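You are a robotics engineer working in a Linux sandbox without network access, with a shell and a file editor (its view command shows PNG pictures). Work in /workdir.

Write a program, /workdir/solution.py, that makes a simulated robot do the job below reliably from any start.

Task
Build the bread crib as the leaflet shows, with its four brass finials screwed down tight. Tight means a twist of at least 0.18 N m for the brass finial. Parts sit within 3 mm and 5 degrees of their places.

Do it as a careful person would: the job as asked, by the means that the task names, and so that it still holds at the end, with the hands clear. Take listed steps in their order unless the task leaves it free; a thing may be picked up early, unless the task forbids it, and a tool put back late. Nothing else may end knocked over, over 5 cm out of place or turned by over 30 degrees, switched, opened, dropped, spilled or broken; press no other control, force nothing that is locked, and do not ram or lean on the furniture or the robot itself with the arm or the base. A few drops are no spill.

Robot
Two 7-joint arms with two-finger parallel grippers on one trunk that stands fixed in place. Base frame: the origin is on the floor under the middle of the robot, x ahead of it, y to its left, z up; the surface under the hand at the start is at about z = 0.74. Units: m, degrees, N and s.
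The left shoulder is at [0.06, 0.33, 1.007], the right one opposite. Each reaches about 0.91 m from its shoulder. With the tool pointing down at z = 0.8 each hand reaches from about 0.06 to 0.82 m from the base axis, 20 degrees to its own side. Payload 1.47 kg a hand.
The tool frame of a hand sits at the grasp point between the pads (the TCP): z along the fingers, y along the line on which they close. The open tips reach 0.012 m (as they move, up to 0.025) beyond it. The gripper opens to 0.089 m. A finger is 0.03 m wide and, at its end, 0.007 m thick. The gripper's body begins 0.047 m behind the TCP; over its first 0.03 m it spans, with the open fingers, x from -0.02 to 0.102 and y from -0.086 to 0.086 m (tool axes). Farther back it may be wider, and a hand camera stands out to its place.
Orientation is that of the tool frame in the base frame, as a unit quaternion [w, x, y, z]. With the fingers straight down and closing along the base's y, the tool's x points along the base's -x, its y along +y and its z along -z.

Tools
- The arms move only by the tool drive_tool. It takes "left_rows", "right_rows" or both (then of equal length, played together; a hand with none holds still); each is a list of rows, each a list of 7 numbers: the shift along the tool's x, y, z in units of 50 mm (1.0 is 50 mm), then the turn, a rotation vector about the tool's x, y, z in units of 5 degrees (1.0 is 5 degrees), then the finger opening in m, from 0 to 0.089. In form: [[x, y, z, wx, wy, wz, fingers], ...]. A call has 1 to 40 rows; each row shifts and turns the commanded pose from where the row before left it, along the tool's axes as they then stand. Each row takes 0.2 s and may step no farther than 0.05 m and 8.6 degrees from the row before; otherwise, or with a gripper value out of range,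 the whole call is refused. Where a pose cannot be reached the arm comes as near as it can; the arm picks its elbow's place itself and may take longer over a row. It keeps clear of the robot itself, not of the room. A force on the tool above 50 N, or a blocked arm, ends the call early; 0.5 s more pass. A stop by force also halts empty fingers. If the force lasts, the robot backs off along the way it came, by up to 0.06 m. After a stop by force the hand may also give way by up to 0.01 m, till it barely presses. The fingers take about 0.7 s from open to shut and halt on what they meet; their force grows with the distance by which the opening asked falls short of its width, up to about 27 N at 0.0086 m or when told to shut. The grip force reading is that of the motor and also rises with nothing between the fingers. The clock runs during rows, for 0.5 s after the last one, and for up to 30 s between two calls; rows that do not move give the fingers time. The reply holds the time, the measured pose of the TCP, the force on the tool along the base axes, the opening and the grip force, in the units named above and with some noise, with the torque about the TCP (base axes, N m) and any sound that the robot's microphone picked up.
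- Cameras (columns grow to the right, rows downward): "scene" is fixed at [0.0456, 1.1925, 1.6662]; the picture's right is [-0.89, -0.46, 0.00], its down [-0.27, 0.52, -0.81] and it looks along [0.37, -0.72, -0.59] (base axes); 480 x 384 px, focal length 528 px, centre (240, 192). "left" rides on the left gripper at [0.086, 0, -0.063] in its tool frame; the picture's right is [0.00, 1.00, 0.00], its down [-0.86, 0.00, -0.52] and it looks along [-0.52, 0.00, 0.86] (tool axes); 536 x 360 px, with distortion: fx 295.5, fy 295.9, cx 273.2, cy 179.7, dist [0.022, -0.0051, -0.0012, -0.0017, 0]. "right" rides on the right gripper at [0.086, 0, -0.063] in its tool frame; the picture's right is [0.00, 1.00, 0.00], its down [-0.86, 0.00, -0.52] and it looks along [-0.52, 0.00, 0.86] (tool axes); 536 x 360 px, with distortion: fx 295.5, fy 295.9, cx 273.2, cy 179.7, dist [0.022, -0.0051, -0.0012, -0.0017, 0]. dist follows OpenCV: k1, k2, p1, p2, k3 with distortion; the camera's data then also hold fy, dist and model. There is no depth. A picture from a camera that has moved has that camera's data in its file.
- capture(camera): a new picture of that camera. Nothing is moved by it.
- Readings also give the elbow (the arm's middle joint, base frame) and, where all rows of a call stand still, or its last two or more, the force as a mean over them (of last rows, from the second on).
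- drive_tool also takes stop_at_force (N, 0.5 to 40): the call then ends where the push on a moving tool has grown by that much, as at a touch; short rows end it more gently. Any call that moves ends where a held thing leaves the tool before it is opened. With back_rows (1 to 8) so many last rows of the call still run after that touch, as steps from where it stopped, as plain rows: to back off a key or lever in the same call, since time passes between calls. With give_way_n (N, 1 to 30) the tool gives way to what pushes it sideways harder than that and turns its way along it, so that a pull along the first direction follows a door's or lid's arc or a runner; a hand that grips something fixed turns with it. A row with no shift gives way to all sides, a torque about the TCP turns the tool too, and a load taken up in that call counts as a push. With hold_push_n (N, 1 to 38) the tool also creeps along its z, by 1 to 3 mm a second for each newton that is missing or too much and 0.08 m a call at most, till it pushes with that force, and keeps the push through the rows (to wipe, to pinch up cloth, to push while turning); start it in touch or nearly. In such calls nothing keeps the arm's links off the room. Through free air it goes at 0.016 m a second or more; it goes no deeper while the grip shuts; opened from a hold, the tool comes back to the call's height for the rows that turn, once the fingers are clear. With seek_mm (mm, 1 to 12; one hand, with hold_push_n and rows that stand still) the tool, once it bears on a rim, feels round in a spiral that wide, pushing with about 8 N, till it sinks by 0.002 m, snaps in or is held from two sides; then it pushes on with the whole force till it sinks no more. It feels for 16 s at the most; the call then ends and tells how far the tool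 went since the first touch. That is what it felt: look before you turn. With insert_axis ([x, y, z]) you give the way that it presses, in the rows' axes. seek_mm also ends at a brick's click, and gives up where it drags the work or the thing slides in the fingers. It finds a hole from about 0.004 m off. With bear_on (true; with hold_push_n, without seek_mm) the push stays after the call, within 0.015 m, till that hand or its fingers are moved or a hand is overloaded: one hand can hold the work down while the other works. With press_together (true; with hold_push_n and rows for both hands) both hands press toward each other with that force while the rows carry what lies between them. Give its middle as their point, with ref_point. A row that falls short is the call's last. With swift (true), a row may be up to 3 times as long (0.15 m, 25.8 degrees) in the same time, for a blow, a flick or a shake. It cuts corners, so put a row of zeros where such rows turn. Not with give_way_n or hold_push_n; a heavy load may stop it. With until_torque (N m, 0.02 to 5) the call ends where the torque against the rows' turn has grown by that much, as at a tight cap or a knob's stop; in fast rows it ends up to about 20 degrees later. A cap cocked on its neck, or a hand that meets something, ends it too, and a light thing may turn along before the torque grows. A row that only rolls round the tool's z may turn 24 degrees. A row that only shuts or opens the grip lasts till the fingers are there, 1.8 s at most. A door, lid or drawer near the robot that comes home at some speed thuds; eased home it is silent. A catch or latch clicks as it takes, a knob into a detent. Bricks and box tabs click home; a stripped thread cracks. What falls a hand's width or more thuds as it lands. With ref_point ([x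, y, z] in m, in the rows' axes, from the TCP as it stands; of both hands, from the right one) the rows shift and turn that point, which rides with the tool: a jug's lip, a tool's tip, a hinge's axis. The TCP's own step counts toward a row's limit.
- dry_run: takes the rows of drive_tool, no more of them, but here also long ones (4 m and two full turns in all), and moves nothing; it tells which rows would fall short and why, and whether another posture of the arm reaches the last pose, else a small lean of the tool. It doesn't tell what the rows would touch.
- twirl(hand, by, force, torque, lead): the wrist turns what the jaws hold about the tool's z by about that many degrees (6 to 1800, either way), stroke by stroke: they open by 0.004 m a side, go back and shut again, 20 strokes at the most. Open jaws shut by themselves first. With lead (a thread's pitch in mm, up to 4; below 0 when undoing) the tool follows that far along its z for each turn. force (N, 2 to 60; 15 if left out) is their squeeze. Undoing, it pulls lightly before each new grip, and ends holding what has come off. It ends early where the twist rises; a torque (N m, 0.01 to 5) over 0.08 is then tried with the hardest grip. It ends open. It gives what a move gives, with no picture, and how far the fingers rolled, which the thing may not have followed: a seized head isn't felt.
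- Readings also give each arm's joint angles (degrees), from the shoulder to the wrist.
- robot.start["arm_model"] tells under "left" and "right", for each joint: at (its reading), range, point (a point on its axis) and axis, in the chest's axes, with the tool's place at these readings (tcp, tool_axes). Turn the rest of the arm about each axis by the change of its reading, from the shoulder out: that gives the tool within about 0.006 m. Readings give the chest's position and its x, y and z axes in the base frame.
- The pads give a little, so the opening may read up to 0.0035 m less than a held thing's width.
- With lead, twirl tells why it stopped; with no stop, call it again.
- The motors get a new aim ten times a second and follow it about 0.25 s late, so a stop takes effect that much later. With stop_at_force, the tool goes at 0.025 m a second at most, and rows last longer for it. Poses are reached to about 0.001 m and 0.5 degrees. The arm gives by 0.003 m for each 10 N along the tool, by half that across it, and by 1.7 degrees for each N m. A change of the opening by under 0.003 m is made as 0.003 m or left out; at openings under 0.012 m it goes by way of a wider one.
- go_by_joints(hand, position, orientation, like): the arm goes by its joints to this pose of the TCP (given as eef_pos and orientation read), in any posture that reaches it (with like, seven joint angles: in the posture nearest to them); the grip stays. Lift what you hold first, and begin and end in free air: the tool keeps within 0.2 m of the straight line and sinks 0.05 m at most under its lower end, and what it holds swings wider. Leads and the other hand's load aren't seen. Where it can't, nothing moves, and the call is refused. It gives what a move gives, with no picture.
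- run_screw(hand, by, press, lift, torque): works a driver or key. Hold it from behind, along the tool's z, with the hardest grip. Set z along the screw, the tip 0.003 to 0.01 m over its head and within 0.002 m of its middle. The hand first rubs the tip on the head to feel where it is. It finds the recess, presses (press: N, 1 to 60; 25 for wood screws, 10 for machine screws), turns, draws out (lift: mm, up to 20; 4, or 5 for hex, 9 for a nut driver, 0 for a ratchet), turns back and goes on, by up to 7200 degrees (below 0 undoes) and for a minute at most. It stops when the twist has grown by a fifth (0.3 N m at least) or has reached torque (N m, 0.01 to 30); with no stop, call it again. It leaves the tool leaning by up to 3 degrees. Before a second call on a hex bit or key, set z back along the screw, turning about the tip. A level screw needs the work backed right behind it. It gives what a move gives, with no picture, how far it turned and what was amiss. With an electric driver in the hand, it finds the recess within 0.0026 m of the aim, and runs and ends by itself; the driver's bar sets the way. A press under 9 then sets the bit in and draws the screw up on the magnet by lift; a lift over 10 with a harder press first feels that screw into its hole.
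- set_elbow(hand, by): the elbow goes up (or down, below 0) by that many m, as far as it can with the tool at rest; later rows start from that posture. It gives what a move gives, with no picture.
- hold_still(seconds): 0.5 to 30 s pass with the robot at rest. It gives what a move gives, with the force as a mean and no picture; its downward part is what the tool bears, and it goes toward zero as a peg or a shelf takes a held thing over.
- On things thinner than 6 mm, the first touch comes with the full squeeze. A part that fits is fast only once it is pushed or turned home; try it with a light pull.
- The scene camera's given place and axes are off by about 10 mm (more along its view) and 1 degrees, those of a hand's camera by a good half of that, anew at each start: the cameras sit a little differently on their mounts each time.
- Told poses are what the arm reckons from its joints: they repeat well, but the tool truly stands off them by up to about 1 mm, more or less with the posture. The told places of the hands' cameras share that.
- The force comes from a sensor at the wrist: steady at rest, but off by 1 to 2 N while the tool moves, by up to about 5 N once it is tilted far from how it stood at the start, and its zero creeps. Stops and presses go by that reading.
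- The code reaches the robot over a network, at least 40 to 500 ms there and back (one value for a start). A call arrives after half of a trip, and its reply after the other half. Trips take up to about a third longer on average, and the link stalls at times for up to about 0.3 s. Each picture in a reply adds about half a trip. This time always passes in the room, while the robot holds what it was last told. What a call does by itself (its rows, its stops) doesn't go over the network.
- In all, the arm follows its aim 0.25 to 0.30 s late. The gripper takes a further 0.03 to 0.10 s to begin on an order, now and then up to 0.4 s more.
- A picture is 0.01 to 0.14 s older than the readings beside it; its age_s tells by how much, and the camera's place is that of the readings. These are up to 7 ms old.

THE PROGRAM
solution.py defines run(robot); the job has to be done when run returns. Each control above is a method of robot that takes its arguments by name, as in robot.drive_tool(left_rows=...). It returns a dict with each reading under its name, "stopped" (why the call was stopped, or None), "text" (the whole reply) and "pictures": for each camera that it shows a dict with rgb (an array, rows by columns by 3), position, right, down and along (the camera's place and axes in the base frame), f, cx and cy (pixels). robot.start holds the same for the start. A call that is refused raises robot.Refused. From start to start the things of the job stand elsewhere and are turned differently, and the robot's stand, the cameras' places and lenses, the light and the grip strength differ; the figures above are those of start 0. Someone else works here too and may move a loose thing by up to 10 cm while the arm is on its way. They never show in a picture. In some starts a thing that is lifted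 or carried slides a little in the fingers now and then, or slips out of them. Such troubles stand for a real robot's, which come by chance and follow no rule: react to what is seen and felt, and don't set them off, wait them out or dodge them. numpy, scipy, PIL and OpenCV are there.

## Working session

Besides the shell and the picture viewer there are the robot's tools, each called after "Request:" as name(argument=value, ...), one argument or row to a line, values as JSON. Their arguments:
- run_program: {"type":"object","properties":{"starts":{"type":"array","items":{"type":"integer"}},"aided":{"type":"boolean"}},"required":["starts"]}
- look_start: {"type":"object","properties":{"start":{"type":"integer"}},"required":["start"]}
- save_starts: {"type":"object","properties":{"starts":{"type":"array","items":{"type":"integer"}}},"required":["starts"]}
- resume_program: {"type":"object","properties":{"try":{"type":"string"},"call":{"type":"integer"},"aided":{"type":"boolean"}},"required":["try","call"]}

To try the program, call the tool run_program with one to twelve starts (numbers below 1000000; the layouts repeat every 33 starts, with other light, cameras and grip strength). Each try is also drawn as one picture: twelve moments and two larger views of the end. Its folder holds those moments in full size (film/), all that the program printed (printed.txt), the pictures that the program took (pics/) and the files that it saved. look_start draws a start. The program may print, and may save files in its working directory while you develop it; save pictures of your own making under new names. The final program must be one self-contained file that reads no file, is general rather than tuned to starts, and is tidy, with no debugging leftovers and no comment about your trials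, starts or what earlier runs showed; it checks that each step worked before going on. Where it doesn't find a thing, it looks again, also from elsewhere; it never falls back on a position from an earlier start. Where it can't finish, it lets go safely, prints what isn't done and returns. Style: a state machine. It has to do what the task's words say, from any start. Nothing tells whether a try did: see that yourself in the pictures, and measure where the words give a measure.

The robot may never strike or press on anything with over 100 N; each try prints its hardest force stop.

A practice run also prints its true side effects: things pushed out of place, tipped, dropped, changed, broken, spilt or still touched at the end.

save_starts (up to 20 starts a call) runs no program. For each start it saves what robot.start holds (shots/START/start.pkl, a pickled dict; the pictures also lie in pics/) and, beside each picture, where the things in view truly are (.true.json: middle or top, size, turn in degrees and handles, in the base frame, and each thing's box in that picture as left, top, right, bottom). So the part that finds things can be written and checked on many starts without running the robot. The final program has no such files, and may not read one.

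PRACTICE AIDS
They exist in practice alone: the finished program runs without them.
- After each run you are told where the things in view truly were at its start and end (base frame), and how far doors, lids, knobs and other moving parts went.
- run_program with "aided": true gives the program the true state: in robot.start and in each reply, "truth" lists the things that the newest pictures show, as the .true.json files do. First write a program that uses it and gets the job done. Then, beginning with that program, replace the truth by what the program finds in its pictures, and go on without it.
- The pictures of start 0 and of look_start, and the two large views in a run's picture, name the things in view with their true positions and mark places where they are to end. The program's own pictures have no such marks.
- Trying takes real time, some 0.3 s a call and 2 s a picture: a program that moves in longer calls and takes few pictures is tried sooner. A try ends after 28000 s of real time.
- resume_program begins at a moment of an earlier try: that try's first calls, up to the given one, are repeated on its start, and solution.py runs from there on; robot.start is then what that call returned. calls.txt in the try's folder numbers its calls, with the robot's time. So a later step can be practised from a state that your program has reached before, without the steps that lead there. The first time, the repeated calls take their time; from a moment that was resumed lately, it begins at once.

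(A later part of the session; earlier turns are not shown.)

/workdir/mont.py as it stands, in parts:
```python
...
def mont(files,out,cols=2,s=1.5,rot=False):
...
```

```bash
cd /workdir; ls runs | tail -15; ls runs/035_start199 runs/035_start199/film; wc -l solution.py; cat mont.py
```

```text
034_start146
034_start153
034_start160
035_start199
035_start202
035_start204
035_start207
035_start209
035_start212
035_start215
035_start218
035_start221
035_start224
035_start227
035_start230
runs/035_start199:
calls.txt
film
film.png
pics
printed.txt
solution.py

runs/035_start199/film:
00_0s.png
01_47s.png
02_96s.png
03_178s.png
04_266s.png
05_381s.png
06_479s.png
07_675s.png
08_954s.png
09_1184s.png
10_1390s.png
11_1581s.png
1689 solution.py
import cv2,sys,numpy as np
def mont(files,out,cols=2,s=1.5,rot=False):
    ims=[]
    for f in files:
        im=cv2.imread(f) if isinstance(f,str) else f
        if rot: im=im[::-1,::-1]
        im=cv2.resize(im,None,fx=s,fy=s,interpolation=cv2.INTER_CUBIC)
        if isinstance(f,str): cv2.putText(im,f.split('/')[-1],(4,14),0,0.5,(0,255,255),1)
        ims.append(im)
    h=max(i.shape[0] for i in ims);w=max(i.shape[1] for i in ims)
    ims=[cv2.copyMakeBorder(i,0,h-i.shape[0],0,w-i.shape[1],cv2.BORDER_CONSTANT) for i in ims]
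    while len(ims)%cols: ims.append(np.zeros_like(ims[0]))
    cv2.imwrite(out,np.vstack([np.hstack(ims[i:i+cols]) for i in range(0,len(ims),cols)]))
if __name__=='__main__':
    mont(sys.argv[5:],'view/'+sys.argv[1]+'.png',int(sys.argv[2]),float(sys.argv[3]),sys.argv[4]=='1')
```

View /workdir/runs/035_start199/film.png

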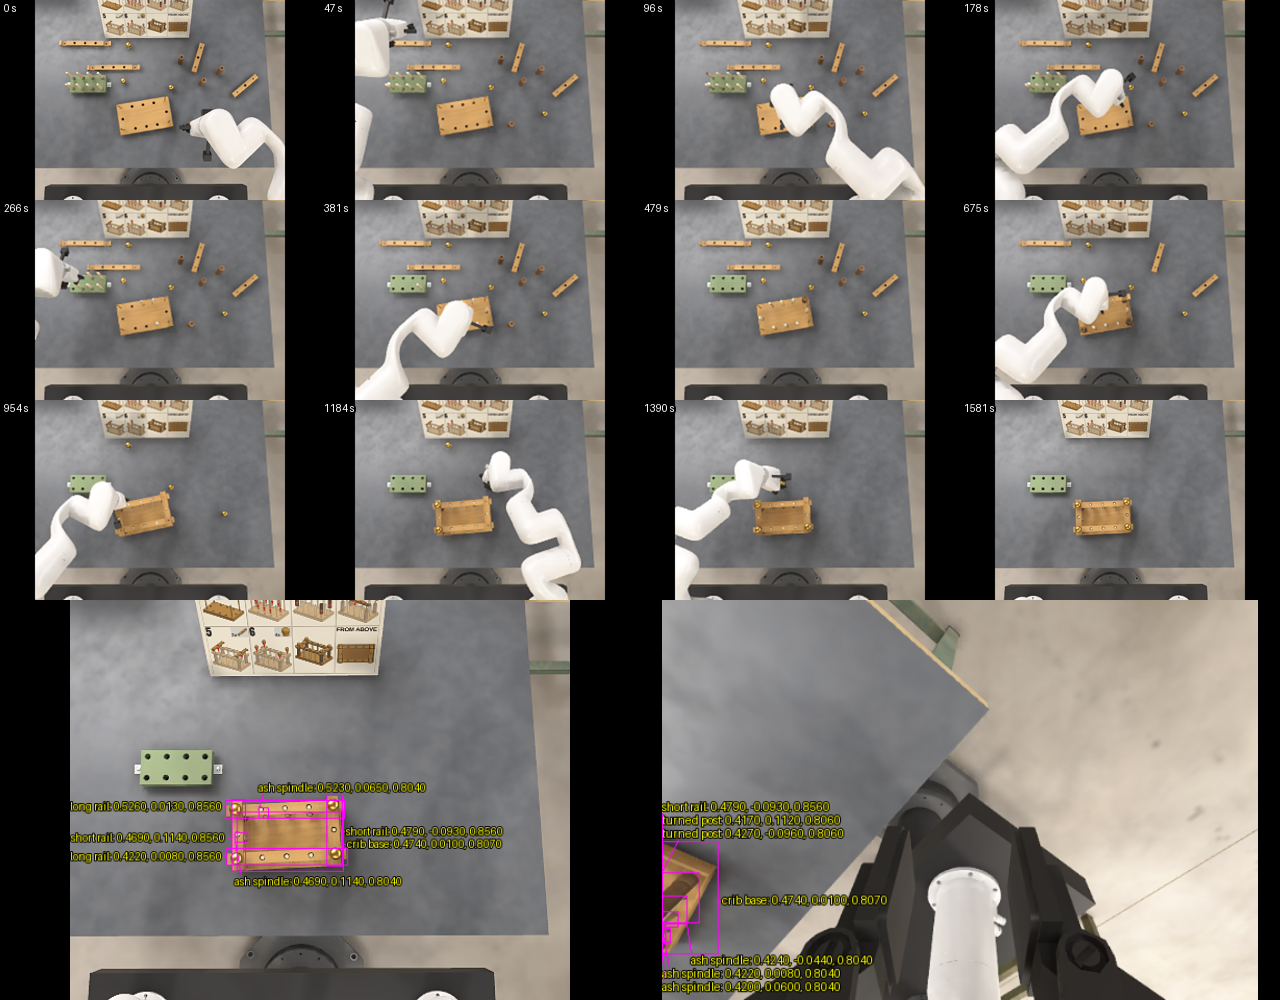

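```bash
cd /workdir; python -c "
import cv2
im=cv2.imread('runs/035_start199/film.png');print(im.shape)
im=cv2.imread('runs/035_start199/film/11_1581s.png');print(im.shape)
"; for d in runs/035_start*; do echo == $d; cat $d/printed.txt | tail -8; ls $d/pics | tail -3; done; cmp solution.py runs/035_start199/solution.py && echo same
```

```text
(1000, 1280, 3)
(400, 640, 3)
== runs/035_start199
The crib is built and its finials are tight.
621_left.png
624_left.json
624_left.png
== runs/035_start202
The crib is built and its finials are tight.
595_left.png
598_left.json
598_left.png
== runs/035_start204
approach: something is in the way at the long rail
carry: stopped in row 5 (right hand): the held thing left the tool; the commanded pose is now the measured one
The crib is built and its finials are tight.
774_right.png
776_right.json
776_right.png
== runs/035_start207
shove: there is no way to bring a post to its place
shove: there is no way to bring a post to its place
shove: there is no way to bring a post to its place
shove: there is no way to bring a post to its place
shove: there is no way to bring a post to its place
shove: there is no way to bring a post to its place
shove: there is no way to bring a post to its place
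Not done: 1 x post not seen in its place, 2 x long rail not seen in its place, 2 x short rail not seen in its place, 4 x finial not seen in its place
585_right.png
587_right.json
587_right.png
== runs/035_start209
The crib is built and its finials are tight.
668_left.png
670_left.json
670_left.png
== runs/035_start212
tighten: stopped in row 10 (left hand): the held thing left the tool; the commanded pose is now the measured one
The crib is built and its finials are tight.
695_left.png
697_left.json
697_left.png
== runs/035_start215
carry: stopped in row 5 (right hand): the held thing left the tool; the commanded pose is now the measured one
grasp: the fingers did not close on the finial
The crib is built and its finials are tight.
713_left.png
716_left.json
716_left.png
== runs/035_start218
carry: stopped in row 4 (left hand): the held thing left the tool; the commanded pose is now the measured one
The crib is built and its finials are tight.
643_left.png
645_left.json
645_left.png
== runs/035_start221
align: the base is not where it was
The crib is built and its finials are tight.
639_left.png
642_left.json
642_left.png
== runs/035_start224
carry: stopped in row 19 (left hand): the held thing left the tool; the commanded pose is now the measured one
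The crib is built and its finials are tight.
713_right.png
715_right.json
715_right.png
== runs/035_start227
grasp: the fingers did not close on the finial
The crib is built and its finials are tight.
639_left.png
641_left.json
641_left.png
== runs/035_start230
The crib is built and its finials are tight.
595_left.png
597_left.json
597_left.png
same
```

```bash
cd /workdir; python - <<'E'
import cv2,glob,numpy as np
ims=[]
for d in sorted(glob.glob('runs/035_start*')):
    f=sorted(glob.glob(d+'/film/*.png'))[-1]
    im=cv2.imread(f)
    cv2.putText(im,d[-3:],(4,30),0,1,(0,255,255),2)
    ims.append(im)
print(ims[0].shape)
for k in range(2):
    s=ims[6*k:6*k+6]
    cv2.imwrite(f'view/end035_{k}.png',np.vstack([np.hstack(s[i:i+3]) for i in (0,3)]))
E
```

```text
(400, 640, 3)
```

View /workdir/view/end035_0.png

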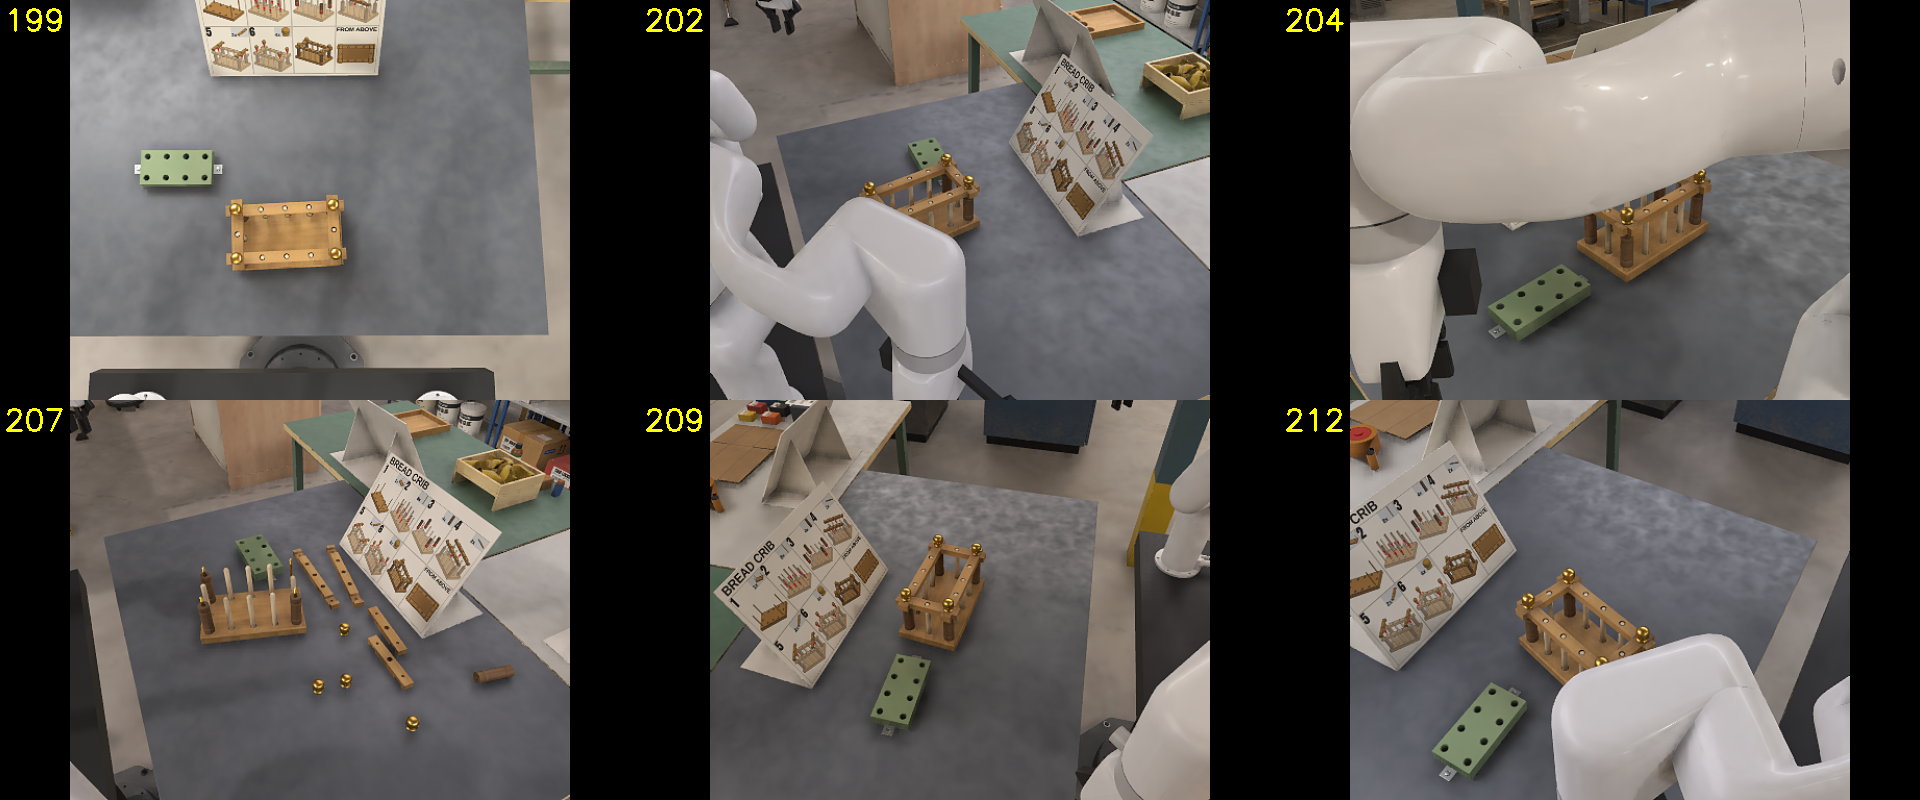

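View /workdir/view/end035_1.png

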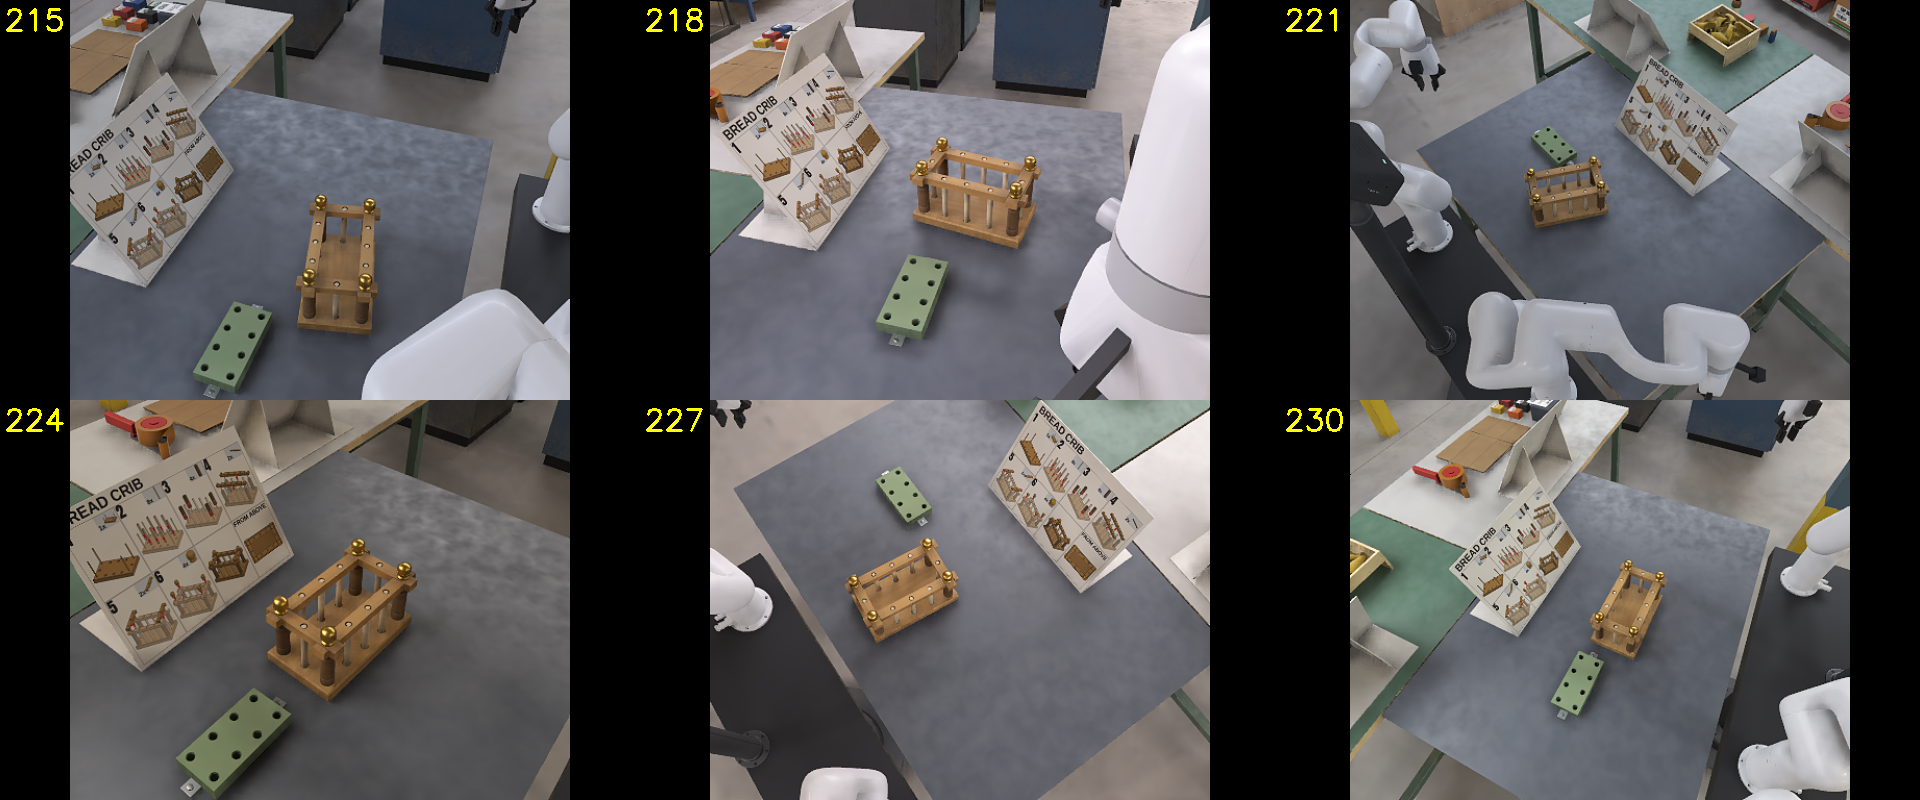

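```bash
cd /workdir; python - <<'E'
import cv2,glob,numpy as np
from mont import mont
fs=[]
for s in (202,204,212):
    p=sorted(glob.glob(f'runs/035_start{s}/pics/*.png'))
    p=[x for x in p if 'scene' not in x]
    fs+=p[-3:]
print(fs)
mont(fs,'view/end035_h.png',3,1.1)
E
tail -30 runs/035_start212/calls.txt | cut -c1-220
```

```text
['runs/035_start202/pics/592_left.png', 'runs/035_start202/pics/595_left.png', 'runs/035_start202/pics/598_left.png', 'runs/035_start204/pics/772_right.png', 'runs/035_start204/pics/774_right.png', 'runs/035_start204/pics/776_right.png', 'runs/035_start212/pics/693_left.png', 'runs/035_start212/pics/695_left.png', 'runs/035_start212/pics/697_left.png']
612 1647.1 s drive_tool
613 1648.2 s drive_tool
614 1650.2 s drive_tool
615 1651.6 s drive_tool
616 1652.7 s drive_tool
617 1654.1 s drive_tool
618 1655.1 s drive_tool
619 1656.3 s drive_tool
620 1657.4 s drive_tool
621 1658.8 s drive_tool
622 1659.8 s drive_tool
623 1662.8 s drive_tool
624 1663.8 s drive_tool
625 1667.1 s drive_tool
626 1668.1 s drive_tool
627 1671.1 s drive_tool
628 1672.6 s drive_tool
629 1675.8 s drive_tool
630 1684.5 s drive_tool
631 1686.1 s drive_tool
632 1686.2 s capture
633 1689.7 s drive_tool
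634 1689.8 s capture
635 1693.7 s drive_tool
636 1693.8 s capture
637 1697.8 s drive_tool
638 1697.9 s capture
639 1701.4 s drive_tool
640 1701.5 s capture
641 1708.4 s drive_tool
```

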